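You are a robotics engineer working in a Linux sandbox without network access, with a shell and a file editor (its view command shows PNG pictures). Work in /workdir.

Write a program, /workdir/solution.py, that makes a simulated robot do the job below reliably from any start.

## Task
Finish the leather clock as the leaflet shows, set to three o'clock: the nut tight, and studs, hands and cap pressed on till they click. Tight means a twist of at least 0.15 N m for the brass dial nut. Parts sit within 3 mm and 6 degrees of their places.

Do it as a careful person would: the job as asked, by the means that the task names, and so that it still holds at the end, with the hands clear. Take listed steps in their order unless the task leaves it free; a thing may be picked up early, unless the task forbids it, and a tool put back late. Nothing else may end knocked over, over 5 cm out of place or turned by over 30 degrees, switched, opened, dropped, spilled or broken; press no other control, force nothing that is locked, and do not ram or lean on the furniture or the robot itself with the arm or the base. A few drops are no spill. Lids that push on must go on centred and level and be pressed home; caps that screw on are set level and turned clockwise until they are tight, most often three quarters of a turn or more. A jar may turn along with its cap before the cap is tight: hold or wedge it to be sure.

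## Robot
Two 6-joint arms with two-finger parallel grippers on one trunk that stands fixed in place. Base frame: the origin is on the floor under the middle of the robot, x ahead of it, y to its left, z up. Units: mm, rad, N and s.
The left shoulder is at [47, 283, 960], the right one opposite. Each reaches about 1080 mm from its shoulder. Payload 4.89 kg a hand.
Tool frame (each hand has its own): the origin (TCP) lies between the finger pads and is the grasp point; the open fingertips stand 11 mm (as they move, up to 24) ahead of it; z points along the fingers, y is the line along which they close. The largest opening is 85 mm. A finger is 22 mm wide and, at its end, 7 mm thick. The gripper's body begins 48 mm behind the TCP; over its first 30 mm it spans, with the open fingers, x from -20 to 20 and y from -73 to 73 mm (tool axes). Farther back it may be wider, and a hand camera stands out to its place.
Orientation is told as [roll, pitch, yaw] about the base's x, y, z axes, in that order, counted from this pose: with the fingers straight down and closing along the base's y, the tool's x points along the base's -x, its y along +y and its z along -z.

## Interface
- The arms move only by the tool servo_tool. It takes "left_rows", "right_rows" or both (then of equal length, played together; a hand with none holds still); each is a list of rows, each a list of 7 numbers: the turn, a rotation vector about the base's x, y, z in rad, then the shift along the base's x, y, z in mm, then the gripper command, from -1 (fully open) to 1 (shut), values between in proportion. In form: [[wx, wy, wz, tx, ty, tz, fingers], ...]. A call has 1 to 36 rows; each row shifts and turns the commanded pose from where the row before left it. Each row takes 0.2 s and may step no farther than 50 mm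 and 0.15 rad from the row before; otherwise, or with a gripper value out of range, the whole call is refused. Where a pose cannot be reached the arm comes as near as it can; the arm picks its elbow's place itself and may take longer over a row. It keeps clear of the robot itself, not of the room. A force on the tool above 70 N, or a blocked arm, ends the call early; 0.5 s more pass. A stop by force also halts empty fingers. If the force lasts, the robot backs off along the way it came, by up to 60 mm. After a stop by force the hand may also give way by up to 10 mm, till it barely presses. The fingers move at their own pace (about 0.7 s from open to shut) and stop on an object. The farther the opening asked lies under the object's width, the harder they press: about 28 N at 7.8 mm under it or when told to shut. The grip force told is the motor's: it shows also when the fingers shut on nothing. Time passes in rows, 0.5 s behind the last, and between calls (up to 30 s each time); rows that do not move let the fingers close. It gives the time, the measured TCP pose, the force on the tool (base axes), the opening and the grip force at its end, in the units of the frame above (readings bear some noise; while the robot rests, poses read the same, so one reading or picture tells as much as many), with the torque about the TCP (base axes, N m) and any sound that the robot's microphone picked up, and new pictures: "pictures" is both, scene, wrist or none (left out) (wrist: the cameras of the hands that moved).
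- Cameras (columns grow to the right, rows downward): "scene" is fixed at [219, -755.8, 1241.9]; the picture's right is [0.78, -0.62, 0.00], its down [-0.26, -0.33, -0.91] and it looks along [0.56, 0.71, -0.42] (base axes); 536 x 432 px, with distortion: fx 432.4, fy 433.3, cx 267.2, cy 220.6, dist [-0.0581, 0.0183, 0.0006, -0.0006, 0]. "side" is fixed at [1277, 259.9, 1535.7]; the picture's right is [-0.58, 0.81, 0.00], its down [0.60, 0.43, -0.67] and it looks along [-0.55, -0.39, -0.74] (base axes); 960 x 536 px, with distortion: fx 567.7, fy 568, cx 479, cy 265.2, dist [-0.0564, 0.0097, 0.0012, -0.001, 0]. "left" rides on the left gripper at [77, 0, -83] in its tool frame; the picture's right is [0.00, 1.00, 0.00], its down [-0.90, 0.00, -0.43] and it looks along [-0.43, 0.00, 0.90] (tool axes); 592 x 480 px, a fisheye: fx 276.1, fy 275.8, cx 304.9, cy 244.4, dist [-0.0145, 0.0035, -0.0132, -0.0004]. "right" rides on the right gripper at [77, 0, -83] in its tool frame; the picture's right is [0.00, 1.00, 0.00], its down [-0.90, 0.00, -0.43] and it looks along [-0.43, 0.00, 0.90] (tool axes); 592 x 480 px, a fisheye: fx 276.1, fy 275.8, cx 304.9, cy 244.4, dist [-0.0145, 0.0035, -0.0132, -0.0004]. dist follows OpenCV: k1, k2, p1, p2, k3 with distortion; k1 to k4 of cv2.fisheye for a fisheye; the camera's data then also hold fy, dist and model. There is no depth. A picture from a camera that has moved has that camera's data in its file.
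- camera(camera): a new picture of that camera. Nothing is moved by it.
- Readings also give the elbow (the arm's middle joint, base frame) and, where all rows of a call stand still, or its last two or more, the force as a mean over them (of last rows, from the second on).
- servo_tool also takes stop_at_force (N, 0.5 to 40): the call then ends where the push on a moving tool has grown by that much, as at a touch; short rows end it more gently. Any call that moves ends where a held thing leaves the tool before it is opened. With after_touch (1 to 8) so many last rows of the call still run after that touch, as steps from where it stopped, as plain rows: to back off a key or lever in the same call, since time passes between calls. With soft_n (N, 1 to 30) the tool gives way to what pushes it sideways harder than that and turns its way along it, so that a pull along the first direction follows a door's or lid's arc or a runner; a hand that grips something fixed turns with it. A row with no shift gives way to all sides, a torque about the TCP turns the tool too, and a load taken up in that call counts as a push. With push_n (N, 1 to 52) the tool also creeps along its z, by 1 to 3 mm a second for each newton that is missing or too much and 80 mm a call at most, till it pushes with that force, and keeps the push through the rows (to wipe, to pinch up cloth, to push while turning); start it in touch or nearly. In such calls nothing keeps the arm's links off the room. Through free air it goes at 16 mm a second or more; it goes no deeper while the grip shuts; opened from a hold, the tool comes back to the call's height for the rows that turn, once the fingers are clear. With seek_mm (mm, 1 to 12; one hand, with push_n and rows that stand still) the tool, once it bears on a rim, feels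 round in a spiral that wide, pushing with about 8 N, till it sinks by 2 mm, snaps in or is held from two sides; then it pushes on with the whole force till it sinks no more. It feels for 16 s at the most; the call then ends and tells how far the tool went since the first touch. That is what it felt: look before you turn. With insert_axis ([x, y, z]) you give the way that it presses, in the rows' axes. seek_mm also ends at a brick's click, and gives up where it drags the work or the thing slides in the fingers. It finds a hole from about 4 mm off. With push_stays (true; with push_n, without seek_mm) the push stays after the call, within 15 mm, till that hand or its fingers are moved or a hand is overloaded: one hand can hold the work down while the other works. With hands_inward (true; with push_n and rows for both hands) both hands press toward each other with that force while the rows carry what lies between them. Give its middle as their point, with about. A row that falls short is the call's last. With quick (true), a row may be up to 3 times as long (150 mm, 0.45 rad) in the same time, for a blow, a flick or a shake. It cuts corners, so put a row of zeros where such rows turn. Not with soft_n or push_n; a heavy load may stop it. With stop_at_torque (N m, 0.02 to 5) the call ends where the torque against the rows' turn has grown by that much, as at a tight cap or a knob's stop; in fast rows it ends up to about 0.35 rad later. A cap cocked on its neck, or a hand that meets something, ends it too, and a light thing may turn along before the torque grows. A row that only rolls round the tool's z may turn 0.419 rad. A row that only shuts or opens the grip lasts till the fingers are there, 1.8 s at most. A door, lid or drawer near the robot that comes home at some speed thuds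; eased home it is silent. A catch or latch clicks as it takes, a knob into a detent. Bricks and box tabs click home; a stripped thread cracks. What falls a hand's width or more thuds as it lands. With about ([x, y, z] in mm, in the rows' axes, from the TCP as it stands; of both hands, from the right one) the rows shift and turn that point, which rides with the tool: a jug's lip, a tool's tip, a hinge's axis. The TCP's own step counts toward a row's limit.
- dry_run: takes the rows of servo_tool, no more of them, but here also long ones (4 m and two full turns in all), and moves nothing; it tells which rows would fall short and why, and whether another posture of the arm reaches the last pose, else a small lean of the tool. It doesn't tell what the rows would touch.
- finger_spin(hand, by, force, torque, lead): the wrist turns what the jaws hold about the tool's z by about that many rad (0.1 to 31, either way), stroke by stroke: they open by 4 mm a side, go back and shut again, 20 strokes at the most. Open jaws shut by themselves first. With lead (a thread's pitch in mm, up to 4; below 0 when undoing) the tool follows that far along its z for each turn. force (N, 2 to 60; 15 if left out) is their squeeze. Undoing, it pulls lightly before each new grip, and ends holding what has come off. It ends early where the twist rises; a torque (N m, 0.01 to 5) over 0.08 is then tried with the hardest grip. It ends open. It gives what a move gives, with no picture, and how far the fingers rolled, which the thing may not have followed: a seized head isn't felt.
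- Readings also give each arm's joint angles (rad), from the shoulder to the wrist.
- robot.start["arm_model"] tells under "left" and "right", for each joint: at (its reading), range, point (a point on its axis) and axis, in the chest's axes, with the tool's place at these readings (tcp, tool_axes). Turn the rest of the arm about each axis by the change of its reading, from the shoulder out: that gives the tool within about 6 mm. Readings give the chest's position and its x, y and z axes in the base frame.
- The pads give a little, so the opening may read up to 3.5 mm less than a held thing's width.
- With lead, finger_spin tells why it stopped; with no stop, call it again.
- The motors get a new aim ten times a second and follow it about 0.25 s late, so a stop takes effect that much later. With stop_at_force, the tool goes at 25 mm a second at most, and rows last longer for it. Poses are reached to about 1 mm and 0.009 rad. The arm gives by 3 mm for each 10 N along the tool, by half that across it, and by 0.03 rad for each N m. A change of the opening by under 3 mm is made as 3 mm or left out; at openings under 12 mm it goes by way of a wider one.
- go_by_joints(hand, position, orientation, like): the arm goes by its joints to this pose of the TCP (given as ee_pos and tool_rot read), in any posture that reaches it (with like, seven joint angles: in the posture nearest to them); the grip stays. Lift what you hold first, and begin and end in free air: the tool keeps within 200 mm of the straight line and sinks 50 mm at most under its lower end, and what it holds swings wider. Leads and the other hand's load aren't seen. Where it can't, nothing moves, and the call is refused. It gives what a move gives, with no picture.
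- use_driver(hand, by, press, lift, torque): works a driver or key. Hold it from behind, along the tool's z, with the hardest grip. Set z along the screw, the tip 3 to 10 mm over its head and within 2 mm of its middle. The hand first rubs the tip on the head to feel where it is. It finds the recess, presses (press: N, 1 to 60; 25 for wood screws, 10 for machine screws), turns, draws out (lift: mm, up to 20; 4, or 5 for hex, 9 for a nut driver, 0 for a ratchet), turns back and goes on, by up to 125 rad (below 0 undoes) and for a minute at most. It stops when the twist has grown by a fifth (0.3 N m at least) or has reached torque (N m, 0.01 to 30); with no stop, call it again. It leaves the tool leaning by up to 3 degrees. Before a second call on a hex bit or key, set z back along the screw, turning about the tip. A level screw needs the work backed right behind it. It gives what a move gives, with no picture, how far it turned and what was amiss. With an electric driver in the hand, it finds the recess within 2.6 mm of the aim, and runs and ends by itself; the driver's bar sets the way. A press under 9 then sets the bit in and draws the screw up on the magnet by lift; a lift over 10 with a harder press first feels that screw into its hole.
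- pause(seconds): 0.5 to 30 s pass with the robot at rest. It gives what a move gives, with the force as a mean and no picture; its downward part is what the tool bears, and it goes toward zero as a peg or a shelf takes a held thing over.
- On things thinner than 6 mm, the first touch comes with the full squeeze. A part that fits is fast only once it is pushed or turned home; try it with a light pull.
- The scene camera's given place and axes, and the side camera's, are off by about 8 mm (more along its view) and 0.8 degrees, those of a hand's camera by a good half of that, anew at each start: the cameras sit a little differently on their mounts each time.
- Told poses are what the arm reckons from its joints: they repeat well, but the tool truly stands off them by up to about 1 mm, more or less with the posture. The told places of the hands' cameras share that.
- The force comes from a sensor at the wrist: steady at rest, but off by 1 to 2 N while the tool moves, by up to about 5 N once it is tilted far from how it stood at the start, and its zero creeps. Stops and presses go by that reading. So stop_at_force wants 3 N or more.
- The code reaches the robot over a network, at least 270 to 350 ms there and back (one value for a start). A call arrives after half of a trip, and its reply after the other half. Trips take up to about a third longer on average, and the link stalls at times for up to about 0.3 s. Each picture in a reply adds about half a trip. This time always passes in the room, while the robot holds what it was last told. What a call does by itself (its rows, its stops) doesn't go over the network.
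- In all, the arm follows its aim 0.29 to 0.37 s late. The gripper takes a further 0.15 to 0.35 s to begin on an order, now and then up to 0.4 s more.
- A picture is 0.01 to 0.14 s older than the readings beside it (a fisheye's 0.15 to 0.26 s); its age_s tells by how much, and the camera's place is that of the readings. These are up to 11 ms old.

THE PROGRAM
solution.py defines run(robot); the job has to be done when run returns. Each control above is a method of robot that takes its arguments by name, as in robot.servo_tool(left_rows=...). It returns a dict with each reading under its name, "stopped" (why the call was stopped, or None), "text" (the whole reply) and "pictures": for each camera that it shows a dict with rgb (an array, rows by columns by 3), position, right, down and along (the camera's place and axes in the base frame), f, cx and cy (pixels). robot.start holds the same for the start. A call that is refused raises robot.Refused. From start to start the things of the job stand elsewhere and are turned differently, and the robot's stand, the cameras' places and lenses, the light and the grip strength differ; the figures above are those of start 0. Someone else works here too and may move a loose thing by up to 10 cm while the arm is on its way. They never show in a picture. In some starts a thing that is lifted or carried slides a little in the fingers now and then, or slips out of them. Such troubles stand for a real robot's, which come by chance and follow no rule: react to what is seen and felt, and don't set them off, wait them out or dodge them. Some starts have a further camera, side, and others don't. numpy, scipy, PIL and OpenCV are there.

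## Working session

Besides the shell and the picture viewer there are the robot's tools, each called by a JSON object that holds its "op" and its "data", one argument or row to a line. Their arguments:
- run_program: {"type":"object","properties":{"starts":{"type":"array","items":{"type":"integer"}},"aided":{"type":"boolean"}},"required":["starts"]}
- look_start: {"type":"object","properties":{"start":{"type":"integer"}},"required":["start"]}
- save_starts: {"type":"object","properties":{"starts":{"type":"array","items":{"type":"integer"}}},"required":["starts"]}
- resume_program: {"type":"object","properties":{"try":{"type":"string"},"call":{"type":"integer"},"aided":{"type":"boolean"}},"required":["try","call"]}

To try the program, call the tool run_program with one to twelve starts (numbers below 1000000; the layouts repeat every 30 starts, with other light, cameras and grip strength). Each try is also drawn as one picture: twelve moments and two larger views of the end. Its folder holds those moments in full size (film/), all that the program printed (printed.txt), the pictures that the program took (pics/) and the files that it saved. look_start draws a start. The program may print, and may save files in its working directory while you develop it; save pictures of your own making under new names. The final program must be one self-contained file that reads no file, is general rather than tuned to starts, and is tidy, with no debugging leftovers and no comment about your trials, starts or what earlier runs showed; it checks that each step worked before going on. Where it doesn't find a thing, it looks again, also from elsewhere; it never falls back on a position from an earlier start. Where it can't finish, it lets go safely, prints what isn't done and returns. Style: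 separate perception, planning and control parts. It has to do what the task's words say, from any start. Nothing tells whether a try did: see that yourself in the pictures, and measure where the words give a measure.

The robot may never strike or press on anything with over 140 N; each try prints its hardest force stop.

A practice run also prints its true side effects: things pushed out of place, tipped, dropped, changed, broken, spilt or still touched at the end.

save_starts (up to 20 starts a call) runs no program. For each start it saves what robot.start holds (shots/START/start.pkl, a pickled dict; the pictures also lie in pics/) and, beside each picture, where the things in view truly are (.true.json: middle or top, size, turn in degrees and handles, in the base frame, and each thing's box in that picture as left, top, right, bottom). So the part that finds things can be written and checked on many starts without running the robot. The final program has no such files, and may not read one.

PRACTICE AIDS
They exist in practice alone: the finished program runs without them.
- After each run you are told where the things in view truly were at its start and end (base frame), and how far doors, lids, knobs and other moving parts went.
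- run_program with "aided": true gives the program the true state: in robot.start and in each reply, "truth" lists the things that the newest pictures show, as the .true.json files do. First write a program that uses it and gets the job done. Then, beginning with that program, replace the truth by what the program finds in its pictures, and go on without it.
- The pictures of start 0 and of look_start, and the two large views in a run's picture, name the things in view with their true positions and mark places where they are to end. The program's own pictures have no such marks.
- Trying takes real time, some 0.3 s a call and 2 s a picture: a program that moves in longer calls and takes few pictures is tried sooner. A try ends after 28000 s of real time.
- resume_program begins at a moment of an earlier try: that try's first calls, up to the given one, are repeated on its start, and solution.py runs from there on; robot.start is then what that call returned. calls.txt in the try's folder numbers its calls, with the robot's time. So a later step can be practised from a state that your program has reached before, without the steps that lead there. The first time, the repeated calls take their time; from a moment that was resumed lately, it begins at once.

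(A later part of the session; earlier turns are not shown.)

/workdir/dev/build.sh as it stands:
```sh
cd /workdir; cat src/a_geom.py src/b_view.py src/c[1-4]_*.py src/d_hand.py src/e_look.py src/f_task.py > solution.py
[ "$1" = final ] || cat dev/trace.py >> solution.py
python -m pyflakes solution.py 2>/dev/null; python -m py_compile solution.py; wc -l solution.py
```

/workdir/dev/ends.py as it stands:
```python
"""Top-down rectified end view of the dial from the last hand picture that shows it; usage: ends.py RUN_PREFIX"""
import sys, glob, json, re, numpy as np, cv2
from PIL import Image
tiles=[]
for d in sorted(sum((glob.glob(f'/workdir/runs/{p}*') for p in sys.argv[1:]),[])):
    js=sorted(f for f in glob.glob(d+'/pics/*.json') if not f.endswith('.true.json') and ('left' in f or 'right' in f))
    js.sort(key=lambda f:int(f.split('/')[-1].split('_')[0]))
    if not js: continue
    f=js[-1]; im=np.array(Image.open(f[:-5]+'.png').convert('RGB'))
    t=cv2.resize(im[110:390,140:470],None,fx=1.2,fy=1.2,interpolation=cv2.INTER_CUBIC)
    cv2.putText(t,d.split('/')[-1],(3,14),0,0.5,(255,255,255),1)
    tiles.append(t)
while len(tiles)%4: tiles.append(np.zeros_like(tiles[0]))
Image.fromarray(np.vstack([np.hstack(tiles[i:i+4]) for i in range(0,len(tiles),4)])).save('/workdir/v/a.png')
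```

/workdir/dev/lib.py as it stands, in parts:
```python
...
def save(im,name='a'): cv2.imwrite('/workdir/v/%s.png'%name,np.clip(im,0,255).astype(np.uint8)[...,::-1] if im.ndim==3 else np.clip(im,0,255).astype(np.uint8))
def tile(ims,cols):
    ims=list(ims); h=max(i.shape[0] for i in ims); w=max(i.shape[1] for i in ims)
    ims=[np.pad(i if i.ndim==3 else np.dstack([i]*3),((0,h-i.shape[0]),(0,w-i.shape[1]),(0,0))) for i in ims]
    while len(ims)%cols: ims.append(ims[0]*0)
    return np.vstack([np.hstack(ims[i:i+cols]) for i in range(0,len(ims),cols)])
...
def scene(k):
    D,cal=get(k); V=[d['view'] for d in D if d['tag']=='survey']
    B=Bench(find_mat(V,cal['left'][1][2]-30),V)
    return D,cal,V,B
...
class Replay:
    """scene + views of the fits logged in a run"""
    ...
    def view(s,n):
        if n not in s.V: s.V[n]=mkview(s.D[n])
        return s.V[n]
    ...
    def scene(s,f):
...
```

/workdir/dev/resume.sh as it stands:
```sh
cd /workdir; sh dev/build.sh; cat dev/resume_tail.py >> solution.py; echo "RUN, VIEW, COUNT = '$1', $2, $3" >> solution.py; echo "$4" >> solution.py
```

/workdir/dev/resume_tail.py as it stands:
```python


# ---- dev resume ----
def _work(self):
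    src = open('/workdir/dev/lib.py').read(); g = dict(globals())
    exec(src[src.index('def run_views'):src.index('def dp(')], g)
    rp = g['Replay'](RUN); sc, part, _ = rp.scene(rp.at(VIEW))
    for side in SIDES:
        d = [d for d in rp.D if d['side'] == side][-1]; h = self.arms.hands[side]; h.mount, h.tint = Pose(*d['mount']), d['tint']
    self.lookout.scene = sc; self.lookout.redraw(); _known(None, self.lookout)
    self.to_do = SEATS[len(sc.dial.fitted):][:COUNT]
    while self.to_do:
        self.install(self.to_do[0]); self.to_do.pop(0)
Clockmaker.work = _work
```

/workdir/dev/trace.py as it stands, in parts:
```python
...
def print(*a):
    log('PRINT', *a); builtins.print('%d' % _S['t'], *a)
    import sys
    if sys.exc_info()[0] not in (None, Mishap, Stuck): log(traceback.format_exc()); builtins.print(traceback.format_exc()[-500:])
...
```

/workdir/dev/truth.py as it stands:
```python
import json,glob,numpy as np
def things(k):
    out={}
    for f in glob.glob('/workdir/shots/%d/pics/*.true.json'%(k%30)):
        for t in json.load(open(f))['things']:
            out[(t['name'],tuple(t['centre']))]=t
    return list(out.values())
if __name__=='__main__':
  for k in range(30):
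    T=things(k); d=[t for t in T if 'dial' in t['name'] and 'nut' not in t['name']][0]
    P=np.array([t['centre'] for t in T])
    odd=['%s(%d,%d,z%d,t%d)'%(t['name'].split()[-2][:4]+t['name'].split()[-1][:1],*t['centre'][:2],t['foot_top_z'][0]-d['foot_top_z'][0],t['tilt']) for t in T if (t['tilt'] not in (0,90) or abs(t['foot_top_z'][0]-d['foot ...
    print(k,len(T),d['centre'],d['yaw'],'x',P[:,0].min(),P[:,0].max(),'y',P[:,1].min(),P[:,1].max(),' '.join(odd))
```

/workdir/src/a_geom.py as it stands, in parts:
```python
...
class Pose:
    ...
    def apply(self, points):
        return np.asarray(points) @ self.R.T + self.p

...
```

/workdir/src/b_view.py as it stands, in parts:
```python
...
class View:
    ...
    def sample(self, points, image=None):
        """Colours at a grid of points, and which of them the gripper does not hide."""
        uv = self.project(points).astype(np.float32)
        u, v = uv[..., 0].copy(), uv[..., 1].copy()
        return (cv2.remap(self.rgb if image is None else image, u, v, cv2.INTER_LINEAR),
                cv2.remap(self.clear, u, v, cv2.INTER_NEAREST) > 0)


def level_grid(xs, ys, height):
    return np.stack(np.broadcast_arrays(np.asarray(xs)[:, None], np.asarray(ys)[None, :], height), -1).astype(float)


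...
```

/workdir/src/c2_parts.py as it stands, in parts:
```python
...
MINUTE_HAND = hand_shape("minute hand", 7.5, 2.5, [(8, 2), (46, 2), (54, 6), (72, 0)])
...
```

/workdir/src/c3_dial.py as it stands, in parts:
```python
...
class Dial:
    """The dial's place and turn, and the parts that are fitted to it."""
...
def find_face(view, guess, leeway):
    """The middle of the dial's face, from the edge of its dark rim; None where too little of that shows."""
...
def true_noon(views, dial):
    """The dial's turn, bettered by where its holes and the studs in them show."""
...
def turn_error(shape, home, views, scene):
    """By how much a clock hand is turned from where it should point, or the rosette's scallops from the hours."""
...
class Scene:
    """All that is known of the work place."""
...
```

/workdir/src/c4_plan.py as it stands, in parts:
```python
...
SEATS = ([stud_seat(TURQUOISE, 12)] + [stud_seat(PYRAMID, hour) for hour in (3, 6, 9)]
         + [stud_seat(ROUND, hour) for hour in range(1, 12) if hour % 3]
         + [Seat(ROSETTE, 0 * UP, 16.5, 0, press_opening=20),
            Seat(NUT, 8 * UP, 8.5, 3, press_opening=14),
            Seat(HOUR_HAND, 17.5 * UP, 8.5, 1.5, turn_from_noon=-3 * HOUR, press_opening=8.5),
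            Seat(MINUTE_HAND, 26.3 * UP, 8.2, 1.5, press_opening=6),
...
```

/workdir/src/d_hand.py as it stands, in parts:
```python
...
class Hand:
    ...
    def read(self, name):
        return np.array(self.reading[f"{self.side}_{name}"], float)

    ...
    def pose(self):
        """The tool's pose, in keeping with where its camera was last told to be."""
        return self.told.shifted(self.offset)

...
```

{"op": "resume_program", "data": {
  "try": "028_start89",
  "call": 810,
  "aided": true
}}

```text
start 89: the program ran to its end; ended at 2536 s after 51 calls; force stops 0; side effects: none; picture: runs/030_start89/film.png
truly, at the start (base frame, mm): leather clock dial middle [756.0, -153.0, 778.0], turned -177.0 degrees; leather rosette middle [760.0, 88.0, 748.0], turned -63.0 degrees; turquoise stud middle [791.0, 216.0, 753.0], turned -91.0 degrees; round silver stud middle [603.0, 93.0, 743.0], turned 145.0 degrees; round silver stud middle [906.0, -154.0, 752.0], turned -102.0 degrees; black pyramid stud middle [947.0, -258.0, 754.0], turned 159.0 degrees; round silver stud middle [783.0, 274.0, 752.0], turned 22.0 degrees; round silver stud middle [752.0, -425.0, 752.0], turned -175.0 degrees; black pyramid stud middle [839.0, 252.0, 754.0], turned -159.0 degrees; round silver stud middle [972.0, -346.0, 752.0], turned 117.0 degrees; round silver stud middle [738.0, 150.0, 752.0], turned -170.0 degrees; black pyramid stud middle [885.0, -428.0, 754.0], turned -145.0 degrees; round silver stud middle [928.0, 258.0, 752.0], turned 164.0 degrees; round silver stud middle [685.0, -323.0, 752.0], turned -91.0 degrees; brass dial nut middle [882.0, 24.0, 748.0], turned -173.0 degrees; short hour hand middle [681.0, -464.0, 748.0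], turned -139.0 degrees
truly, at the end (base frame, mm): leather clock dial middle [756.0, -153.0, 778.0], turned -177.0 degrees; leather rosette middle [756.0, -142.0, 777.0], turned -87.0 degrees; turquoise stud middle [761.0, -228.0, 776.0], turned -7.0 degrees; round silver stud middle [794.0, -65.0, 775.0], turned -58.0 degrees; round silver stud middle [717.0, -219.0, 775.0], turned 152.0 degrees; black pyramid stud middle [670.0, -147.0, 776.0], turned -176.0 degrees; round silver stud middle [803.0, -214.0, 775.0], turned 111.0 degrees; round silver stud middle [679.0, -103.0, 775.0], turned 97.0 degrees; black pyramid stud middle [842.0, -137.0, 776.0], turned -175.0 degrees; round silver stud middle [828.0, -95.0, 775.0], turned 147.0 degrees; round silver stud middle [709.0, -70.0, 775.0], turned -120.0 degrees; black pyramid stud middle [751.0, -56.0, 776.0], turned -86.0 degrees; round silver stud middle [832.0, -181.0, 775.0], turned 127.0 degrees; round silver stud middle [684.0, -189.0, 775.0], turned 82.0 degrees; brass dial nut middle [756.0, -142.0, 785.0], turned 158.0 degrees; short hour hand middle [733.0, -143.0, 795.0], turned -177.0 degrees
2532 The clock is finished and set to three o'clock.
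```

```bash
cd /workdir; cut -c1-190 runs/030_start89/log.txt; sh dev/resume.sh 028_start89 213 1 "BLADE_RAISED = np.radians([85])"
```

```text
    0 c0 KNOWN 2 dial [ 756.6 -142.4  773.3] 273.26 mat [629.8 -87.9 743.3] 2.28 edge 585.85 real 0
    0 c0 SEAT minute hand real 0 MB 244 239
 2416 c7   fit minute hand [ 747.3 -383.4  748.3] tilt 174 b103 fill 1.14 merit 650 moved 0.7  v3
 2416 c7   move right cost 10.75 risk 1.95 el 44 lean 140 w 15.00 23.00 rest [ 665.4 -313.5  762.8] tilt 75 
 2430 c11   last look [0.1 0.3 0. ] offset [ 1.3  0.2 -0.5] v4
 2439 c15   held [-6.3  0.  19.4] vs plan [-0.4  0.  -0. ] w 14.40
 2470 c26   fit minute hand [ 660.  -316.   747.8] tilt 1 b-150 fill 0.98 merit 558 moved 10.5  v7
 2470 c26   move right cost 0.88 risk 0.86 el 85 lean 4 w 15.00 23.00 seat 
 2479 c29   last look [0.1 0.  0. ] offset [ 1.   0.1 -0.3] v8
 2486 c32   held [-1.5  0.  26.7] vs plan [-1.1  0.   0.2] w 14.80
 2506 c37   in at [-0.1  0.2  1.9] tool [-0.2  0.1 -0. ] gap 1.50 pecks 0 w 14.80 v9
 2515 c43   turn error 0.50 v11
 2530 c49    heard snap
 2530 c49     follow 22 err [ 0.8  0.5 20.5] tool [ -1.    0.3 -20.5] dF [-0.4  0.2  2.6] STOP
 2532 c50   pushed 22 height -0.85
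 2532 c50 PRINT The clock is finished and set to three o'clock.
 2536 c51 END real 89
2526 solution.py
```

{"op": "resume_program", "data": {
  "try": "028_start89",
  "call": 810,
  "aided": true
}}

```text
start 89: the program ran to its end; ended at 2659 s after 112 calls; force stops 0; side effects: none; picture: runs/031_start89/film.png
truly, at the start (base frame, mm): leather clock dial middle [756.0, -153.0, 778.0], turned -177.0 degrees; leather rosette middle [760.0, 88.0, 748.0], turned -63.0 degrees; turquoise stud middle [791.0, 216.0, 753.0], turned -91.0 degrees; round silver stud middle [603.0, 93.0, 743.0], turned 145.0 degrees; round silver stud middle [906.0, -154.0, 752.0], turned -102.0 degrees; black pyramid stud middle [947.0, -258.0, 754.0], turned 159.0 degrees; round silver stud middle [783.0, 274.0, 752.0], turned 22.0 degrees; round silver stud middle [752.0, -425.0, 752.0], turned -175.0 degrees; black pyramid stud middle [839.0, 252.0, 754.0], turned -159.0 degrees; round silver stud middle [972.0, -346.0, 752.0], turned 117.0 degrees; round silver stud middle [738.0, 150.0, 752.0], turned -170.0 degrees; black pyramid stud middle [885.0, -428.0, 754.0], turned -145.0 degrees; round silver stud middle [928.0, 258.0, 752.0], turned 164.0 degrees; round silver stud middle [685.0, -323.0, 752.0], turned -91.0 degrees; brass dial nut middle [882.0, 24.0, 748.0], turned -173.0 degrees; short hour hand middle [681.0, -464.0, 748.0], turned -139.0 degrees
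truly, at the end (base frame, mm): leather clock dial middle [756.0, -153.0, 778.0], turned -177.0 degrees; leather rosette middle [756.0, -142.0, 777.0], turned -87.0 degrees; turquoise stud middle [761.0, -228.0, 776.0], turned -7.0 degrees; round silver stud middle [794.0, -65.0, 775.0], turned -58.0 degrees; round silver stud middle [717.0, -219.0, 775.0], turned 152.0 degrees; black pyramid stud middle [670.0, -147.0, 776.0], turned -176.0 degrees; round silver stud middle [803.0, -214.0, 775.0], turned 111.0 degrees; round silver stud middle [679.0, -103.0, 775.0], turned 97.0 degrees; black pyramid stud middle [842.0, -137.0, 776.0], turned -175.0 degrees; round silver stud middle [828.0, -95.0, 775.0], turned 147.0 degrees; round silver stud middle [709.0, -70.0, 775.0], turned -120.0 degrees; black pyramid stud middle [751.0, -56.0, 776.0], turned -86.0 degrees; round silver stud middle [833.0, -181.0, 775.0], turned 127.0 degrees; round silver stud middle [684.0, -189.0, 775.0], turned 82.0 degrees; brass dial nut middle [756.0, -142.0, 785.0], turned 158.0 degrees; short hour hand middle [733.0, -143.0, 795.0], turned -177.0 degrees
2522 minute hand: the minute hand has slipped out; trying again
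2654 The clock is finished and set to three o'clock.
```

```bash
cd /workdir; cut -c1-190 runs/031_start89/log.txt
```

```text
    0 c0 KNOWN 2 dial [ 756.6 -142.4  773.3] 273.26 mat [629.8 -87.9 743.3] 2.28 edge 585.85 real 0
    0 c0 SEAT minute hand real 0 MB 245 239
 2416 c7   fit minute hand [ 747.3 -383.4  748.1] tilt 174 b103 fill 1.15 merit 653 moved 0.6  v3
 2416 c7   move right cost 9.83 risk 2.06 el 44 lean 140 w 15.00 23.00 rest [ 665.3 -309.6  762.1] tilt 85 
 2430 c11   last look [-0.   0.3  0. ] offset [ 1.   0.4 -0.6] v4
 2438 c14   held [-5.6  0.  19.5] vs plan [0.3 0.  0.1] w 14.40
 2466 c25   fit minute hand [ 661.  -320.   751.4] tilt 86 b-141 fill 1.14 merit 369 moved 11.5  v7
 2466 c25   move right cost 0.00 risk 0 el 90 lean 86 w 0.00 0.00 pull [-9.8 12.6 -0. ]
 2500 c38   fit minute hand [ 656.3 -311.8  747.5] tilt 1 b-141 fill 1.00 merit 570 moved 4.4  v11
 2500 c38   move right cost 0.99 risk 0.97 el 86 lean 4 w 15.00 23.00 seat 
 2510 c41   last look [0.  0.4 0. ] offset [ 0.8  0.5 -0.1] v12
 2518 c44   held [-1.4  0.  26.9] vs plan [-1.   0.   0.4] w 14.40
 2522 c45 PRINT minute hand: the minute hand has slipped out; trying again
 2525 c47   find_dial [ 756.9 -141.9  773.3] 273.16 v13
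 2539 c53   pushed 6 height None
 2539 c53   sits_in False
 2552 c61   found 1 v18
 2552 c61       minute hand [ 687.1 -261.1  747.5] tilt 0 b-137 fill 1.04 merit 586 
 2567 c67   fit minute hand [ 687.1 -261.   747.5] tilt 0 b-137 fill 1.07 merit 608 moved 0.1  v21
 2567 c67   move right cost 1.37 risk 1.37 el 89 lean 0 w 15.00 23.00 seat 
 2576 c70   last look [-0.   0.1  0. ] offset [ 0.8  0.6 -0.3] v22
 2585 c74   held [-2.4  0.  27. ] vs plan [ 0.6  0.  -0.5] w 14.80
 2603 c80     follow 4 err [-0.5  0.1  6.2] tool [-0.3  0.4 -6.2] dF [ 0.8 -0.1  0.1] STOP
 2603 c80     miss [-0.5  0.1  7.7]
 2610 c85     follow 4 err [-0.1  0.4  5.3] tool [-0.4 -0.  -5.3] dF [-1.3 -1.1 -1.2] STOP
 2610 c85     miss [0.4 0.4 6.8]
 2617 c90     follow 4 err [ 0.3 -0.6  6.1] tool [ 0.6 -0.  -6.1] dF [0.1 0.  0.8] STOP
 2617 c90     miss [ 0.5 -1.1  7.6]
 2624 c95     follow 4 err [-0.4 -0.3  6.1] tool [ 0.1  0.5 -6.1] dF [-0.4 -0.2  0.9] STOP
 2624 c95     miss [-0.7 -0.8  7.6]
 2629 c98   in at [0.5 0.  1.6] tool [ 0.1 -0.5  0. ] gap 1.50 pecks 4 w 14.80 v23
 2638 c104   turn error 1.50 v25
 2653 c110    heard snap
 2653 c110     follow 22 err [-0.1  0.2 20.8] tool [ -0.    0.2 -20.8] dF [-1.1 -0.1  3. ] STOP
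 2654 c111   pushed 22 height -0.51
 2654 c111 PRINT The clock is finished and set to three o'clock.
 2659 c112 END real 158
```

```bash
cd /workdir; sh dev/build.sh
```

```text
2526 solution.py
```

{"op": "run_program", "data": {
  "starts": [115,114,119,113,139,120,124,131],
  "aided": true
}}

```text
start 115: the program ran to its end; ended at 2381 s after 831 calls; force stops 0; side effects: none; picture: runs/032_start115/film.png
truly, at the start (base frame, mm): leather clock dial middle [808.0, -7.0, 778.0], turned -91.0 degrees; leather rosette middle [640.0, 247.0, 748.0], turned 74.0 degrees; turquoise stud middle [730.0, 155.0, 755.0], turned 88.0 degrees; round silver stud middle [657.0, -12.0, 752.0], turned 13.0 degrees; round silver stud middle [774.0, -243.0, 752.0], turned 35.0 degrees; black pyramid stud middle [945.0, -292.0, 754.0], turned 53.0 degrees; round silver stud middle [798.0, 244.0, 752.0], turned -12.0 degrees; round silver stud middle [750.0, -208.0, 752.0], turned -74.0 degrees; black pyramid stud middle [662.0, 318.0, 754.0], turned -17.0 degrees; round silver stud middle [621.0, -34.0, 743.0], turned -82.0 degrees; round silver stud middle [657.0, 65.0, 752.0], turned -21.0 degrees; black pyramid stud middle [588.0, -230.0, 744.0], turned -2.0 degrees; round silver stud middle [806.0, 198.0, 752.0], turned -86.0 degrees; round silver stud middle [654.0, -101.0, 752.0], turned -37.0 degrees; brass dial nut middle [640.0, 174.0, 748.0], turned -76.0 degrees; short hour hand middle [900.0, -355.0, 748.0], turned -159.0 degrees
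truly, at the end (base frame, mm): leather clock dial middle [808.0, -6.0, 778.0], turned -91.0 degrees; leather rosette middle [797.0, -6.0, 777.0], turned 89.0 degrees; turquoise stud middle [883.0, -8.0, 776.0], turned 33.0 degrees; round silver stud middle [872.0, 35.0, 775.0], turned 143.0 degrees; round silver stud middle [752.0, -80.0, 775.0], turned 107.0 degrees; black pyramid stud middle [795.0, -92.0, 776.0], turned 89.0 degrees; round silver stud middle [841.0, 67.0, 775.0], turned -154.0 degrees; round silver stud middle [838.0, -82.0, 775.0], turned 151.0 degrees; black pyramid stud middle [798.0, 80.0, 776.0], turned -2.0 degrees; round silver stud middle [723.0, 39.0, 775.0], turned 138.0 degrees; round silver stud middle [755.0, 69.0, 775.0], turned 153.0 degrees; black pyramid stud middle [711.0, -4.0, 776.0], turned 179.0 degrees; round silver stud middle [870.0, -51.0, 775.0], turned 141.0 degrees; round silver stud middle [721.0, -47.0, 775.0], turned -154.0 degrees; brass dial nut middle [797.0, -6.0, 785.0], turned -112.0 degrees; short hour hand middle [797.0, -29.0, 795.0], turned -90.0 degrees
1115 round stud at 7 o'clock: the fingers met something; trying again
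2375 The clock is finished and set to three o'clock.

start 114: the program ran to its end; ended at 2305 s after 820 calls; force stops 0; side effects: none; picture: runs/032_start114/film.png
truly, at the start (base frame, mm): leather clock dial middle [830.0, -53.0, 778.0], turned -91.0 degrees; leather rosette middle [679.0, 167.0, 748.0], turned -60.0 degrees; turquoise stud middle [913.0, 93.0, 755.0], turned 64.0 degrees; round silver stud middle [983.0, 214.0, 752.0], turned -16.0 degrees; round silver stud middle [667.0, -69.0, 752.0], turned 140.0 degrees; black pyramid stud middle [951.0, -365.0, 754.0], turned 156.0 degrees; round silver stud middle [986.0, 248.0, 752.0], turned 171.0 degrees; round silver stud middle [842.0, -202.0, 752.0], turned -21.0 degrees; black pyramid stud middle [679.0, 52.0, 754.0], turned -58.0 degrees; round silver stud middle [657.0, -260.0, 752.0], turned -154.0 degrees; round silver stud middle [815.0, 313.0, 752.0], turned -84.0 degrees; black pyramid stud middle [893.0, -187.0, 753.0], turned 10.0 degrees; round silver stud middle [768.0, 212.0, 752.0], turned -38.0 degrees; round silver stud middle [926.0, -409.0, 752.0], turned -19.0 degrees; brass dial nut middle [816.0, 201.0, 748.0], turned -98.0 degrees; short hour hand middle [841.0, -399.0, 748.0], turned 14.0 degrees
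truly, at the end (base frame, mm): leather clock dial middle [831.0, -52.0, 778.0], turned -91.0 degrees; leather rosette middle [820.0, -52.0, 777.0], turned -61.0 degrees; turquoise stud middle [906.0, -54.0, 776.0], turned 94.0 degrees; round silver stud middle [779.0, 24.0, 775.0], turned 169.0 degrees; round silver stud middle [893.0, -97.0, 775.0], turned 170.0 degrees; black pyramid stud middle [822.0, 34.0, 776.0], turned 179.0 degrees; round silver stud middle [895.0, -11.0, 775.0], turned -173.0 degrees; round silver stud middle [861.0, -127.0, 775.0], turned 123.0 degrees; black pyramid stud middle [734.0, -50.0, 776.0], turned -94.0 degrees; round silver stud middle [775.0, -125.0, 775.0], turned 110.0 degrees; round silver stud middle [865.0, 21.0, 775.0], turned -175.0 degrees; black pyramid stud middle [818.0, -138.0, 776.0], turned -91.0 degrees; round silver stud middle [746.0, -7.0, 775.0], turned -172.0 degrees; round silver stud middle [744.0, -93.0, 775.0], turned 144.0 degrees; brass dial nut middle [820.0, -52.0, 785.0], turned -139.0 degrees; short hour hand middle [819.0, -74.0, 795.0], turned -92.0 degrees
2299 The clock is finished and set to three o'clock.

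start 119: the program ran to its end; ended at 2423 s after 810 calls; force stops 0; side effects: none; picture: runs/032_start119/film.png
truly, at the start (base frame, mm): leather clock dial middle [756.0, -153.0, 778.0], turned -177.0 degrees; leather rosette middle [760.0, 88.0, 748.0], turned -63.0 degrees; turquoise stud middle [791.0, 216.0, 753.0], turned -91.0 degrees; round silver stud middle [603.0, 93.0, 743.0], turned 145.0 degrees; round silver stud middle [906.0, -154.0, 752.0], turned -102.0 degrees; black pyramid stud middle [947.0, -258.0, 754.0], turned 159.0 degrees; round silver stud middle [783.0, 274.0, 752.0], turned 22.0 degrees; round silver stud middle [752.0, -425.0, 752.0], turned -175.0 degrees; black pyramid stud middle [839.0, 252.0, 754.0], turned -159.0 degrees; round silver stud middle [972.0, -346.0, 752.0], turned 117.0 degrees; round silver stud middle [738.0, 150.0, 752.0], turned -170.0 degrees; black pyramid stud middle [885.0, -428.0, 754.0], turned -145.0 degrees; round silver stud middle [928.0, 258.0, 752.0], turned 164.0 degrees; round silver stud middle [685.0, -323.0, 752.0], turned -91.0 degrees; brass dial nut middle [882.0, 24.0, 748.0], turned -173.0 degrees; short hour hand middle [681.0, -464.0, 748.0], turned -139.0 degrees
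truly, at the end (base frame, mm): leather clock dial middle [756.0, -152.0, 778.0], turned -177.0 degrees; leather rosette middle [756.0, -140.0, 777.0], turned -117.0 degrees; turquoise stud middle [760.0, -227.0, 776.0], turned -142.0 degrees; round silver stud middle [794.0, -64.0, 775.0], turned 18.0 degrees; round silver stud middle [717.0, -218.0, 775.0], turned 151.0 degrees; black pyramid stud middle [669.0, -146.0, 776.0], turned -176.0 degrees; round silver stud middle [802.0, -213.0, 775.0], turned 121.0 degrees; round silver stud middle [678.0, -102.0, 775.0], turned 98.0 degrees; black pyramid stud middle [841.0, -136.0, 776.0], turned -176.0 degrees; round silver stud middle [827.0, -94.0, 775.0], turned 154.0 degrees; round silver stud middle [708.0, -69.0, 775.0], turned -164.0 degrees; black pyramid stud middle [750.0, -55.0, 776.0], turned -86.0 degrees; round silver stud middle [832.0, -179.0, 775.0], turned 125.0 degrees; round silver stud middle [683.0, -188.0, 775.0], turned 82.0 degrees; brass dial nut middle [755.0, -141.0, 785.0], turned 158.0 degrees; short hour hand middle [733.0, -142.0, 795.0], turned -176.0 degrees
1692 rosette: the fingers did not close on it as they should; trying again
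2417 The clock is finished and set to three o'clock.

start 113: the program ran to its end; ended at 2325 s after 833 calls; force stops 0; side effects: none; picture: runs/032_start113/film.png
truly, at the start (base frame, mm): leather clock dial middle [853.0, -22.0, 778.0], turned 5.0 degrees; leather rosette middle [788.0, 246.0, 748.0], turned -3.0 degrees; turquoise stud middle [976.0, 303.0, 755.0], turned 22.0 degrees; round silver stud middle [954.0, 161.0, 752.0], turned -92.0 degrees; round silver stud middle [668.0, -60.0, 752.0], turned -66.0 degrees; black pyramid stud middle [686.0, -316.0, 754.0], turned 132.0 degrees; round silver stud middle [683.0, 274.0, 752.0], turned -114.0 degrees; round silver stud middle [767.0, -242.0, 752.0], turned 98.0 degrees; black pyramid stud middle [739.0, 313.0, 754.0], turned -46.0 degrees; round silver stud middle [942.0, -305.0, 752.0], turned 35.0 degrees; round silver stud middle [698.0, 174.0, 752.0], turned -98.0 degrees; black pyramid stud middle [789.0, -285.0, 753.0], turned 179.0 degrees; round silver stud middle [921.0, 293.0, 752.0], turned -109.0 degrees; round silver stud middle [862.0, -393.0, 752.0], turned -120.0 degrees; brass dial nut middle [670.0, 225.0, 748.0], turned 14.0 degrees; short hour hand middle [659.0, -218.0, 748.0], turned 88.0 degrees
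truly, at the end (base frame, mm): leather clock dial middle [854.0, -21.0, 778.0], turned 5.0 degrees; leather rosette middle [854.0, -32.0, 777.0], turned 95.0 degrees; turquoise stud middle [847.0, 53.0, 776.0], turned 19.0 degrees; round silver stud middle [925.0, 17.0, 775.0], turned 146.0 degrees; round silver stud middle [891.0, 46.0, 775.0], turned 161.0 degrees; black pyramid stud middle [769.0, -40.0, 776.0], turned -173.0 degrees; round silver stud middle [776.0, 4.0, 775.0], turned 142.0 degrees; round silver stud middle [818.0, -110.0, 775.0], turned 134.0 degrees; black pyramid stud middle [940.0, -25.0, 776.0], turned -174.0 degrees; round silver stud middle [904.0, -103.0, 775.0], turned -165.0 degrees; round silver stud middle [932.0, -69.0, 775.0], turned -149.0 degrees; black pyramid stud middle [862.0, -118.0, 776.0], turned -172.0 degrees; round silver stud middle [805.0, 38.0, 775.0], turned -179.0 degrees; round silver stud middle [784.0, -82.0, 775.0], turned 115.0 degrees; brass dial nut middle [854.0, -32.0, 785.0], turned -20.0 degrees; short hour hand middle [877.0, -31.0, 795.0], turned 4.0 degrees
1381 round stud at 10 o'clock: the round stud is no longer where it was; trying again
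2319 The clock is finished and set to three o'clock.

start 139: the program ran to its end; ended at 2569 s after 912 calls; force stops 0; side effects: none; picture: runs/032_start139/film.png
truly, at the start (base frame, mm): leather clock dial middle [801.0, 7.0, 778.0], turned -90.0 degrees; leather rosette middle [788.0, 390.0, 745.0], turned 50.0 degrees; turquoise stud middle [883.0, 370.0, 755.0], turned -27.0 degrees; round silver stud middle [781.0, 284.0, 752.0], turned 113.0 degrees; round silver stud middle [673.0, -306.0, 752.0], turned -27.0 degrees; black pyramid stud middle [950.0, -294.0, 754.0], turned -105.0 degrees; round silver stud middle [649.0, 61.0, 752.0], turned 20.0 degrees; round silver stud middle [814.0, -142.0, 752.0], turned 20.0 degrees; black pyramid stud middle [822.0, 160.0, 754.0], turned -142.0 degrees; round silver stud middle [986.0, -48.0, 743.0], turned 3.0 degrees; round silver stud middle [939.0, 148.0, 752.0], turned -97.0 degrees; black pyramid stud middle [930.0, -147.0, 754.0], turned -85.0 degrees; round silver stud middle [659.0, 322.0, 752.0], turned -167.0 degrees; round silver stud middle [817.0, -350.0, 752.0], turned -167.0 degrees; brass dial nut middle [776.0, 233.0, 748.0], turned 16.0 degrees; short hour hand middle [760.0, -352.0, 748.0], turned -33.0 degrees
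truly, at the end (base frame, mm): leather clock dial middle [800.0, 7.0, 778.0], turned -89.0 degrees; leather rosette middle [789.0, 7.0, 777.0], turned -179.0 degrees; turquoise stud middle [875.0, 8.0, 776.0], turned -13.0 degrees; round silver stud middle [745.0, 81.0, 775.0], turned -106.0 degrees; round silver stud middle [715.0, -37.0, 775.0], turned -114.0 degrees; black pyramid stud middle [788.0, 93.0, 776.0], turned -88.0 degrees; round silver stud middle [864.0, -35.0, 775.0], turned 120.0 degrees; round silver stud middle [833.0, -67.0, 775.0], turned 153.0 degrees; black pyramid stud middle [790.0, -79.0, 776.0], turned 0.0 degrees; round silver stud middle [863.0, 51.0, 775.0], turned 157.0 degrees; round silver stud middle [714.0, 49.0, 775.0], turned -160.0 degrees; black pyramid stud middle [703.0, 6.0, 776.0], turned -90.0 degrees; round silver stud middle [747.0, -68.0, 775.0], turned 179.0 degrees; round silver stud middle [831.0, 82.0, 775.0], turned -110.0 degrees; brass dial nut middle [789.0, 7.0, 785.0], turned -36.0 degrees; short hour hand middle [789.0, -15.0, 795.0], turned -89.0 degrees
957 round stud at 4 o'clock: the fingers did not close on it as they should; trying again
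1619 round stud at 11 o'clock: the fingers did not close on it as they should; trying again
2563 Giving up: the minute hand has been turned since it was set. Not done: minute hand.

start 120: the program ran to its end; ended at 2452 s after 887 calls; force stops 0; side effects: none; picture: runs/032_start120/film.png
truly, at the start (base frame, mm): leather clock dial middle [801.0, -98.0, 778.0], turned -90.0 degrees; leather rosette middle [692.0, 244.0, 748.0], turned 179.0 degrees; turquoise stud middle [653.0, 173.0, 755.0], turned 97.0 degrees; round silver stud middle [791.0, 99.0, 752.0], turned 110.0 degrees; round silver stud middle [639.0, -250.0, 752.0], turned 169.0 degrees; black pyramid stud middle [828.0, -242.0, 753.0], turned -85.0 degrees; round silver stud middle [812.0, 46.0, 752.0], turned -149.0 degrees; round silver stud middle [950.0, -449.0, 752.0], turned 46.0 degrees; black pyramid stud middle [653.0, 97.0, 754.0], turned -60.0 degrees; round silver stud middle [810.0, -450.0, 752.0], turned 92.0 degrees; black pyramid stud middle [750.0, -459.0, 754.0], turned 17.0 degrees; round silver stud middle [872.0, 246.0, 752.0], turned 72.0 degrees; round silver stud middle [903.0, -450.0, 752.0], turned -159.0 degrees; brass dial nut middle [781.0, 261.0, 748.0], turned 125.0 degrees; short hour hand middle [937.0, -258.0, 748.0], turned -70.0 degrees; long minute hand middle [683.0, -330.0, 748.0], turned -144.0 degrees
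truly, at the end (base frame, mm): leather clock dial middle [800.0, -97.0, 778.0], turned -90.0 degrees; leather rosette middle [789.0, -97.0, 777.0], turned -150.0 degrees; turquoise stud middle [875.0, -97.0, 776.0], turned 84.0 degrees; round silver stud middle [832.0, -171.0, 775.0], turned -66.0 degrees; round silver stud middle [746.0, -171.0, 775.0], turned 129.0 degrees; black pyramid stud middle [790.0, -183.0, 776.0], turned 90.0 degrees; round silver stud middle [864.0, -140.0, 775.0], turned 172.0 degrees; round silver stud middle [832.0, -22.0, 775.0], turned -160.0 degrees; black pyramid stud middle [703.0, -97.0, 776.0], turned -89.0 degrees; round silver stud middle [715.0, -140.0, 775.0], turned 112.0 degrees; round silver stud middle [864.0, -54.0, 775.0], turned 72.0 degrees; black pyramid stud middle [789.0, -11.0, 776.0], turned 90.0 degrees; round silver stud middle [746.0, -22.0, 775.0], turned 84.0 degrees; round silver stud middle [715.0, -54.0, 775.0], turned 146.0 degrees; brass dial nut middle [789.0, -97.0, 785.0], turned 136.0 degrees; short hour hand middle [790.0, -119.0, 795.0], turned -89.0 degrees
379 pyramid stud at 6 o'clock: the fingers did not close on it as they should; trying again
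1283 round stud at 8 o'clock: the round stud is no longer where it was; trying again
1427 round stud at 10 o'clock: the round stud is no longer where it was; trying again
1456 round stud at 10 o'clock: the round stud is no longer where it was; trying again
1669 round stud at 11 o'clock: the round stud is no longer where it was; trying again
1697 round stud at 11 o'clock: the round stud is no longer where it was; trying again
2446 The clock is finished and set to three o'clock.

start 124: the program ran to its end; ended at 2680 s after 898 calls; force stops 0; side effects: none; picture: runs/032_start124/film.png
truly, at the start (base frame, mm): leather clock dial middle [810.0, -104.0, 778.0], turned 88.0 degrees; leather rosette middle [614.0, -17.0, 746.0], turned -70.0 degrees; turquoise stud middle [755.0, 42.0, 755.0], turned -153.0 degrees; round silver stud middle [736.0, 177.0, 752.0], turned 97.0 degrees; round silver stud middle [654.0, -369.0, 752.0], turned 72.0 degrees; black pyramid stud middle [788.0, -494.0, 754.0], turned 113.0 degrees; round silver stud middle [696.0, 218.0, 752.0], turned -58.0 degrees; round silver stud middle [652.0, -455.0, 752.0], turned -87.0 degrees; black pyramid stud middle [940.0, 68.0, 753.0], turned -97.0 degrees; round silver stud middle [863.0, -509.0, 752.0], turned -28.0 degrees; round silver stud middle [935.0, 169.0, 752.0], turned -144.0 degrees; black pyramid stud middle [733.0, -529.0, 743.0], turned -111.0 degrees; round silver stud middle [686.0, 141.0, 752.0], turned 177.0 degrees; round silver stud middle [921.0, -474.0, 752.0], turned 8.0 degrees; brass dial nut middle [762.0, 98.0, 748.0], turned 71.0 degrees; short hour hand middle [609.0, -296.0, 748.0], turned 112.0 degrees
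truly, at the end (base frame, mm): leather clock dial middle [810.0, -103.0, 778.0], turned 89.0 degrees; leather rosette middle [821.0, -104.0, 777.0], turned -1.0 degrees; turquoise stud middle [735.0, -101.0, 776.0], turned 16.0 degrees; round silver stud middle [866.0, -30.0, 775.0], turned 155.0 degrees; round silver stud middle [748.0, -59.0, 775.0], turned 161.0 degrees; black pyramid stud middle [907.0, -106.0, 776.0], turned 0.0 degrees; round silver stud middle [894.0, -149.0, 775.0], turned 113.0 degrees; round silver stud middle [746.0, -145.0, 775.0], turned 141.0 degrees; black pyramid stud middle [823.0, -18.0, 776.0], turned -91.0 degrees; round silver stud middle [776.0, -177.0, 775.0], turned 110.0 degrees; round silver stud middle [897.0, -63.0, 775.0], turned -167.0 degrees; black pyramid stud middle [819.0, -190.0, 776.0], turned -93.0 degrees; round silver stud middle [780.0, -28.0, 775.0], turned 66.0 degrees; round silver stud middle [862.0, -179.0, 775.0], turned -108.0 degrees; brass dial nut middle [821.0, -104.0, 785.0], turned 34.0 degrees; short hour hand middle [822.0, -81.0, 795.0], turned 89.0 degrees
212 turquoise stud at 12 o'clock: the turquoise stud is no longer where it was; trying again
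2674 The clock is finished and set to three o'clock.

start 131: the program ran to its end; ended at 2342 s after 819 calls; force stops 0; side effects: none; picture: runs/032_start131/film.png
truly, at the start (base frame, mm): leather clock dial middle [821.0, -39.0, 778.0], turned -92.0 degrees; leather rosette middle [731.0, 156.0, 748.0], turned -141.0 degrees; turquoise stud middle [812.0, 290.0, 755.0], turned 133.0 degrees; round silver stud middle [920.0, 108.0, 752.0], turned -150.0 degrees; round silver stud middle [944.0, -194.0, 752.0], turned -113.0 degrees; black pyramid stud middle [828.0, -430.0, 744.0], turned 153.0 degrees; round silver stud middle [955.0, 112.0, 752.0], turned 82.0 degrees; round silver stud middle [934.0, -288.0, 752.0], turned -38.0 degrees; black pyramid stud middle [739.0, 294.0, 754.0], turned 11.0 degrees; round silver stud middle [778.0, -325.0, 752.0], turned -173.0 degrees; round silver stud middle [985.0, 383.0, 743.0], turned 49.0 degrees; black pyramid stud middle [774.0, -437.0, 744.0], turned -85.0 degrees; round silver stud middle [680.0, 244.0, 752.0], turned -149.0 degrees; round silver stud middle [777.0, -175.0, 752.0], turned -80.0 degrees; brass dial nut middle [819.0, 237.0, 748.0], turned 168.0 degrees; short hour hand middle [947.0, -384.0, 748.0], turned 30.0 degrees
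truly, at the end (base frame, mm): leather clock dial middle [821.0, -38.0, 778.0], turned -92.0 degrees; leather rosette middle [811.0, -38.0, 777.0], turned -152.0 degrees; turquoise stud middle [896.0, -41.0, 776.0], turned -171.0 degrees; round silver stud middle [883.0, -83.0, 775.0], turned 152.0 degrees; round silver stud middle [851.0, -114.0, 775.0], turned 151.0 degrees; black pyramid stud middle [724.0, -35.0, 776.0], turned -92.0 degrees; round silver stud middle [770.0, 38.0, 775.0], turned 150.0 degrees; round silver stud middle [738.0, 8.0, 775.0], turned 159.0 degrees; black pyramid stud middle [807.0, -124.0, 776.0], turned 176.0 degrees; round silver stud middle [734.0, -78.0, 775.0], turned 140.0 degrees; round silver stud middle [886.0, 3.0, 775.0], turned -149.0 degrees; black pyramid stud middle [814.0, 48.0, 776.0], turned 178.0 degrees; round silver stud middle [856.0, 35.0, 775.0], turned -172.0 degrees; round silver stud middle [765.0, -111.0, 775.0], turned -154.0 degrees; brass dial nut middle [810.0, -38.0, 785.0], turned 121.0 degrees; short hour hand middle [810.0, -60.0, 795.0], turned -91.0 degrees
2336 The clock is finished and set to three o'clock.
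```

```bash
cd /workdir; grep -n "SEAT hour" -A70 runs/032_start139/log.txt | cut -c1-190; grep -c "heard snap" runs/032*/log.txt; grep -h "turn error" runs/032*/log.txt | awk '{printf "%s ", $5}'
```

```text
243: 2279 c789 SEAT hour hand real 1775 MB 381 381
244- 2297 c796   fit hour hand [ 740.8 -339.2  747.9] tilt 1 b-33 fill 1.07 merit 576 moved 0.5 truth d[ 0.6 -0.4  0.4] tilt 0 v204
245- 2297 c796   move right cost 0.55 risk 0.55 el 88 lean 0 w 17.00 25.00 seat 
246- 2305 c799   last look [ 0.1 -0.1  0. ] offset [-0.4  1.1  0. ] v205
247- 2312 c802   held [ 0.2  0.  26. ] vs plan [ 0.2  0.  -0.4] w 17.10
248- 2339 c809     follow 4 err [-0.  -1.   6.8] tool [-1.  -0.  -6.8] dF [ 0.  -0.4  1.5] STOP
249- 2339 c809     miss [-0.  -1.   8.3]
250- 2347 c814   in at [-0.   0.2  1.7] tool [ 0.2 -0.   0. ] gap 1.50 pecks 1 w 17.10 v206
251- 2356 c820   turn error 0.00 v208
252- 2370 c826    heard snap
253- 2370 c826     follow 22 err [-0.1 -0.6 21.2] tool [  0.3  -0.6 -21.2] dF [-1.  -0.2  1.7] STOP
254- 2371 c827   pushed 22 height -0.12
255- 2371 c827 SEAT minute hand real 1840 MB 426 381
256- 2382 c833   fit minute hand [ 662.7 -261.4  747.4] tilt 0 b115 fill 1.17 merit 668 moved 0.5  v212
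257- 2382 c833   move right cost 1.00 risk 0.98 el 85 lean 4 w 15.00 23.00 seat 
258- 2389 c836   last look [-0.   0.2  0. ] offset [-0.2  1.  -0.4] v213
259- 2397 c840   held [-0.1  0.  26.3] vs plan [ 0.3  0.  -0.2] w 14.40
260- 2422 c847   in at [-0.   0.1  1.2] tool [0.  0.1 0. ] gap 1.50 pecks 0 w 14.40 v214
261- 2432 c853   turn error 0.00 v216
262- 2445 c858     follow 22 err [ 0.7  0.4 22.1] tool [ -0.9   0.2 -22.1] dF [-0.3 -0.2  2.1] STOP
263- 2447 c859   pushed 22 height 0.76
264- 2452 c864   find_dial [788.2   7.8 773.2] 0.89 v219
265- 2463 c869    heard snap
266- 2463 c869     follow 26 err [-0.3  0.5 24.2] tool [  0.1   0.5 -24.2] dF [-0.2 -0.3  2.8] STOP
267- 2465 c870   pushed 26 height -0.49
268- 2465 c870 SEAT cap real 1919 MB 427 381
269- 2478 c876   fit cap [ 882.3 -371.3  740.9] tilt 0 b5 fill 0.95 merit 189 moved 0.1  v223
270- 2478 c876   move right cost 3.38 risk 2.39 el 89 lean 0 w 13.00 21.00 seat 
271- 2486 c879   last look [-0.2  0.6  0. ] offset [-0.5  1.3 -0. ] v224
272- 2494 c883   held [-8.7  0.  26.7] vs plan [-0.2  0.   0.2] w 12.90
273- 2515 c885     follow 12 err [ 1.6 -1.6 -0.6] tool [ 1.9 -1.1  0.6] dF [ 0.2 -0.2 -0. ] 
274- 2520 c888   in at [0.  0.4 1.4] tool [-0.4 -0.1  0. ] gap 1.00 pecks 0 w 12.90 v225
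275- 2521 c889    heard snap
276- 2537 c896     follow 22 err [ 0.5 -0.  22.4] tool [ -0.5  -0.3 -22.4] dF [-0.1 -0.1  2.6] STOP
277- 2538 c897   pushed 22 height 1.03
278- 2548 c902     follow 26 err [ 0.4  0.1 26. ] tool [ -0.4   0.1 -26. ] dF [-1.  -0.1  3.2] STOP
279- 2550 c903   pushed 26 height 1.34
280- 2558 c907   turn error 0.50 v229
281- 2563 c911   turn error -6.50 v231
282- 2563 c911 PRINT Giving up: the minute hand has been turned since it was set. Not done: minute hand.
283- 2569 c912 END real 2001
runs/032_start113/log.txt:15
runs/032_start114/log.txt:15
runs/032_start115/log.txt:15
runs/032_start119/log.txt:15
runs/032_start120/log.txt:15
runs/032_start124/log.txt:15
runs/032_start131/log.txt:15
runs/032_start139/log.txt:15
-9.56 0.36 -1.00 -0.50 -1.00 -1.00 -9.19 0.29 -0.50 0.50 -0.50 0.50 14.68 -0.00 1.50 0.50 1.50 1.00 -14.84 -0.11 0.50 0.50 0.50 0.00 -0.50 1.00 0.50 0.50 0.50 0.01 0.50 1.00 0.50 1.50 -0.03 0.50 3.00 0.50 0.50 0.00 6.36 -0.03 0.00 0.00 0.50 -6.50 
```

```bash
cd /workdir; python dev/ends.py 032
```

```text
(no output)
```

View /workdir/v/a.png

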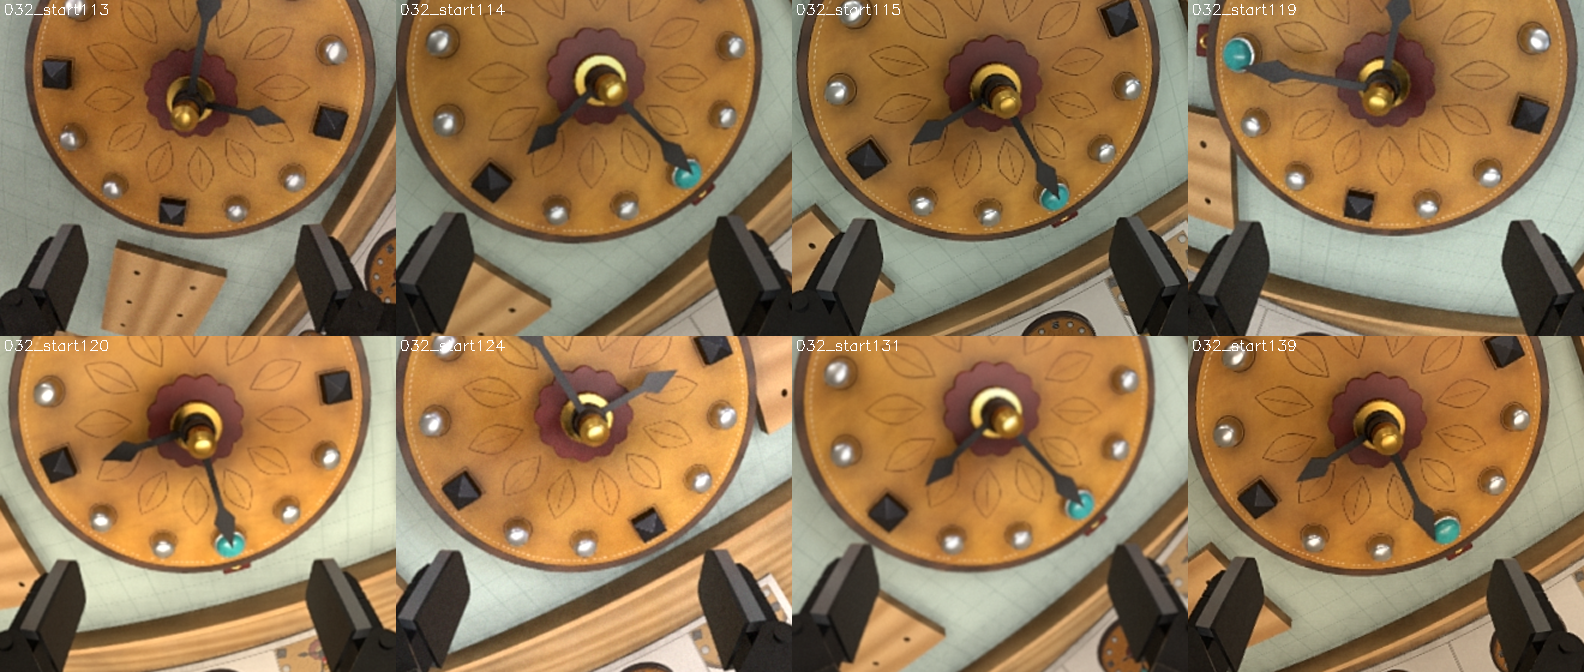

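```bash
cd /workdir; cat > /tmp/e3.py <<'E'
exec(open('/workdir/dev/lib.py').read())
rp=Replay('032_start139'); sc,part,_=rp.scene(rp.F[-1]); print(sc.dial.centre,np.degrees(sc.dial.noon))
ims=[]
for n in (214,215,216,217,218,219,224,225,226,229,230):
    v=rp.view(n); c=find_face(v,sc.dial.centre,12); c=sc.dial.centre if c is None else c
    d=Dial(c,sc.dial.noon); d.fitted=sc.dial.fitted; d.noon=true_noon([v],d); s2=Scene(sc.bench,d)
    t=[t for t in rp.D[n]['truth'] if t['name'] in('leather clock dial','long minute hand')]
    print(n,rp.D[n]['t'],c,np.degrees(d.noon).round(1),np.degrees(turn_error(MINUTE_HAND,d.pose@SEATS[-2].pose,[v],s2)),[(x['name'][:6],x['centre'],x['yaw']) for x in t])
    a=np.arange(-30,100,0.5); b=np.arange(-40,40,0.5)
    G=(d.pose@SEATS[-2].pose).apply(level_grid(a,b,0.75)); im=np.ascontiguousarray(v.sample(G)[0]); im[:,80]=(255,0,0); cv2.putText(im,str(n),(2,14),0,0.5,(255,255,255)); ims.append(im)
save(tile(ims,6))
E
python /tmp/e3.py; sed -n 853,903p runs/032_start139/calls.txt | tr '\n' ';' | cut -c1-1500
```

```text
[788.38   7.76 773.25] 0.8582580370684317
214 2428.4 [789.72   7.87 773.25] -0.1 0.0 [('leathe', [801.0, 7.0, 778.0], -90.0)]
215 2432.2 [790.12   7.92 773.25] -0.0 0.0 [('leathe', [801.0, 7.0, 778.0], -90.0)]
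216 2437.9 [790.02   7.9  773.25] -0.3 -1.5000000000000002 [('leathe', [801.0, 7.0, 778.0], -90.0)]
217 2449.3 [788.38   7.76 773.25] 1.3 -6.5 [('leathe', [800.0, 7.0, 812.0], -89.0)]
218 2452.2 [788.22   7.8  773.25] 0.9 -6.000000000000001 [('leathe', [800.0, 7.0, 778.0], -89.0)]
219 2455.7 [788.36   7.81 773.25] 0.9 -7.499999999999999 [('leathe', [800.0, 7.0, 778.0], -89.0)]
224 2514.7 [788.15   7.88 773.25] 1.2 -6.5 [('leathe', [800.0, 7.0, 778.0], -89.0)]
225 2528.4 [788.59   7.67 773.25] 0.7 -6.5 [('leathe', [800.0, 7.0, 778.0], -89.0)]
226 2541.1 [788.67   7.92 773.25] 0.8 -6.5 [('leathe', [800.0, 7.0, 778.0], -89.0)]
229 2560.1 [788.53   7.53 773.25] 0.8 -6.000000000000001 [('leathe', [800.0, 7.0, 778.0], -89.0)]
230 2563.3 [788.58   8.   773.25] 0.9 -6.000000000000001 [('leathe', [800.0, 7.0, 778.0], -89.0)]
853 2432.5 s camera;854 2436.6 s servo_tool;855 2437.9 s servo_tool;856 2438.2 s camera;857 2440.9 s servo_tool;858 2445.2 s servo_tool;859 2446.7 s servo_tool;860 2448.0 s servo_tool;861 2449.3 s servo_tool;862 2449.6 s camera;863 2452.2 s servo_tool;864 2452.5 s camera;865 2454.4 s servo_tool;866 2455.7 s servo_tool;867 2456.0 s camera;868 2458.7 s servo_tool;869 2463.3 s servo_tool;870 2464.9 s servo_tool;871 2470.3 s servo_tool;872 2470.6 s camera;873 2473.3 s servo_tool;874 2473.6 s camera;875 2478.3 s servo_tool;876 2478.6 s camera;877 2483.4 s servo_tool;878 2485.7 s servo_tool;879 2486.0 s camera;880 2488.6 s servo_tool;881 2489.9 s servo_tool;882 2492.4 s servo_tool;883 2493.9 s servo_tool;884 2508.2 s servo_tool;885 2514.7 s servo_tool;886 2514.9 s camera;887 2517.7 s servo_tool;888 2519.8 s servo_tool;889 2521.3 s servo_tool;890 2522.8 s servo_tool;891 2527.1 s servo_tool;892 2528.4 s servo_tool;893 2528.7 s camera;894 2531.4 s servo_tool;895 2532.7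 s servo_tool;896 2536.9 s servo_tool;897 2538.4 s servo_tool;898 2539.8 s servo_tool;899 2541.1 s servo_tool;900 2541.3 s camera;901 2544.1 s servo_tool;902 2548.5 s servo_tool;903 2550.0 s servo_tool;
```

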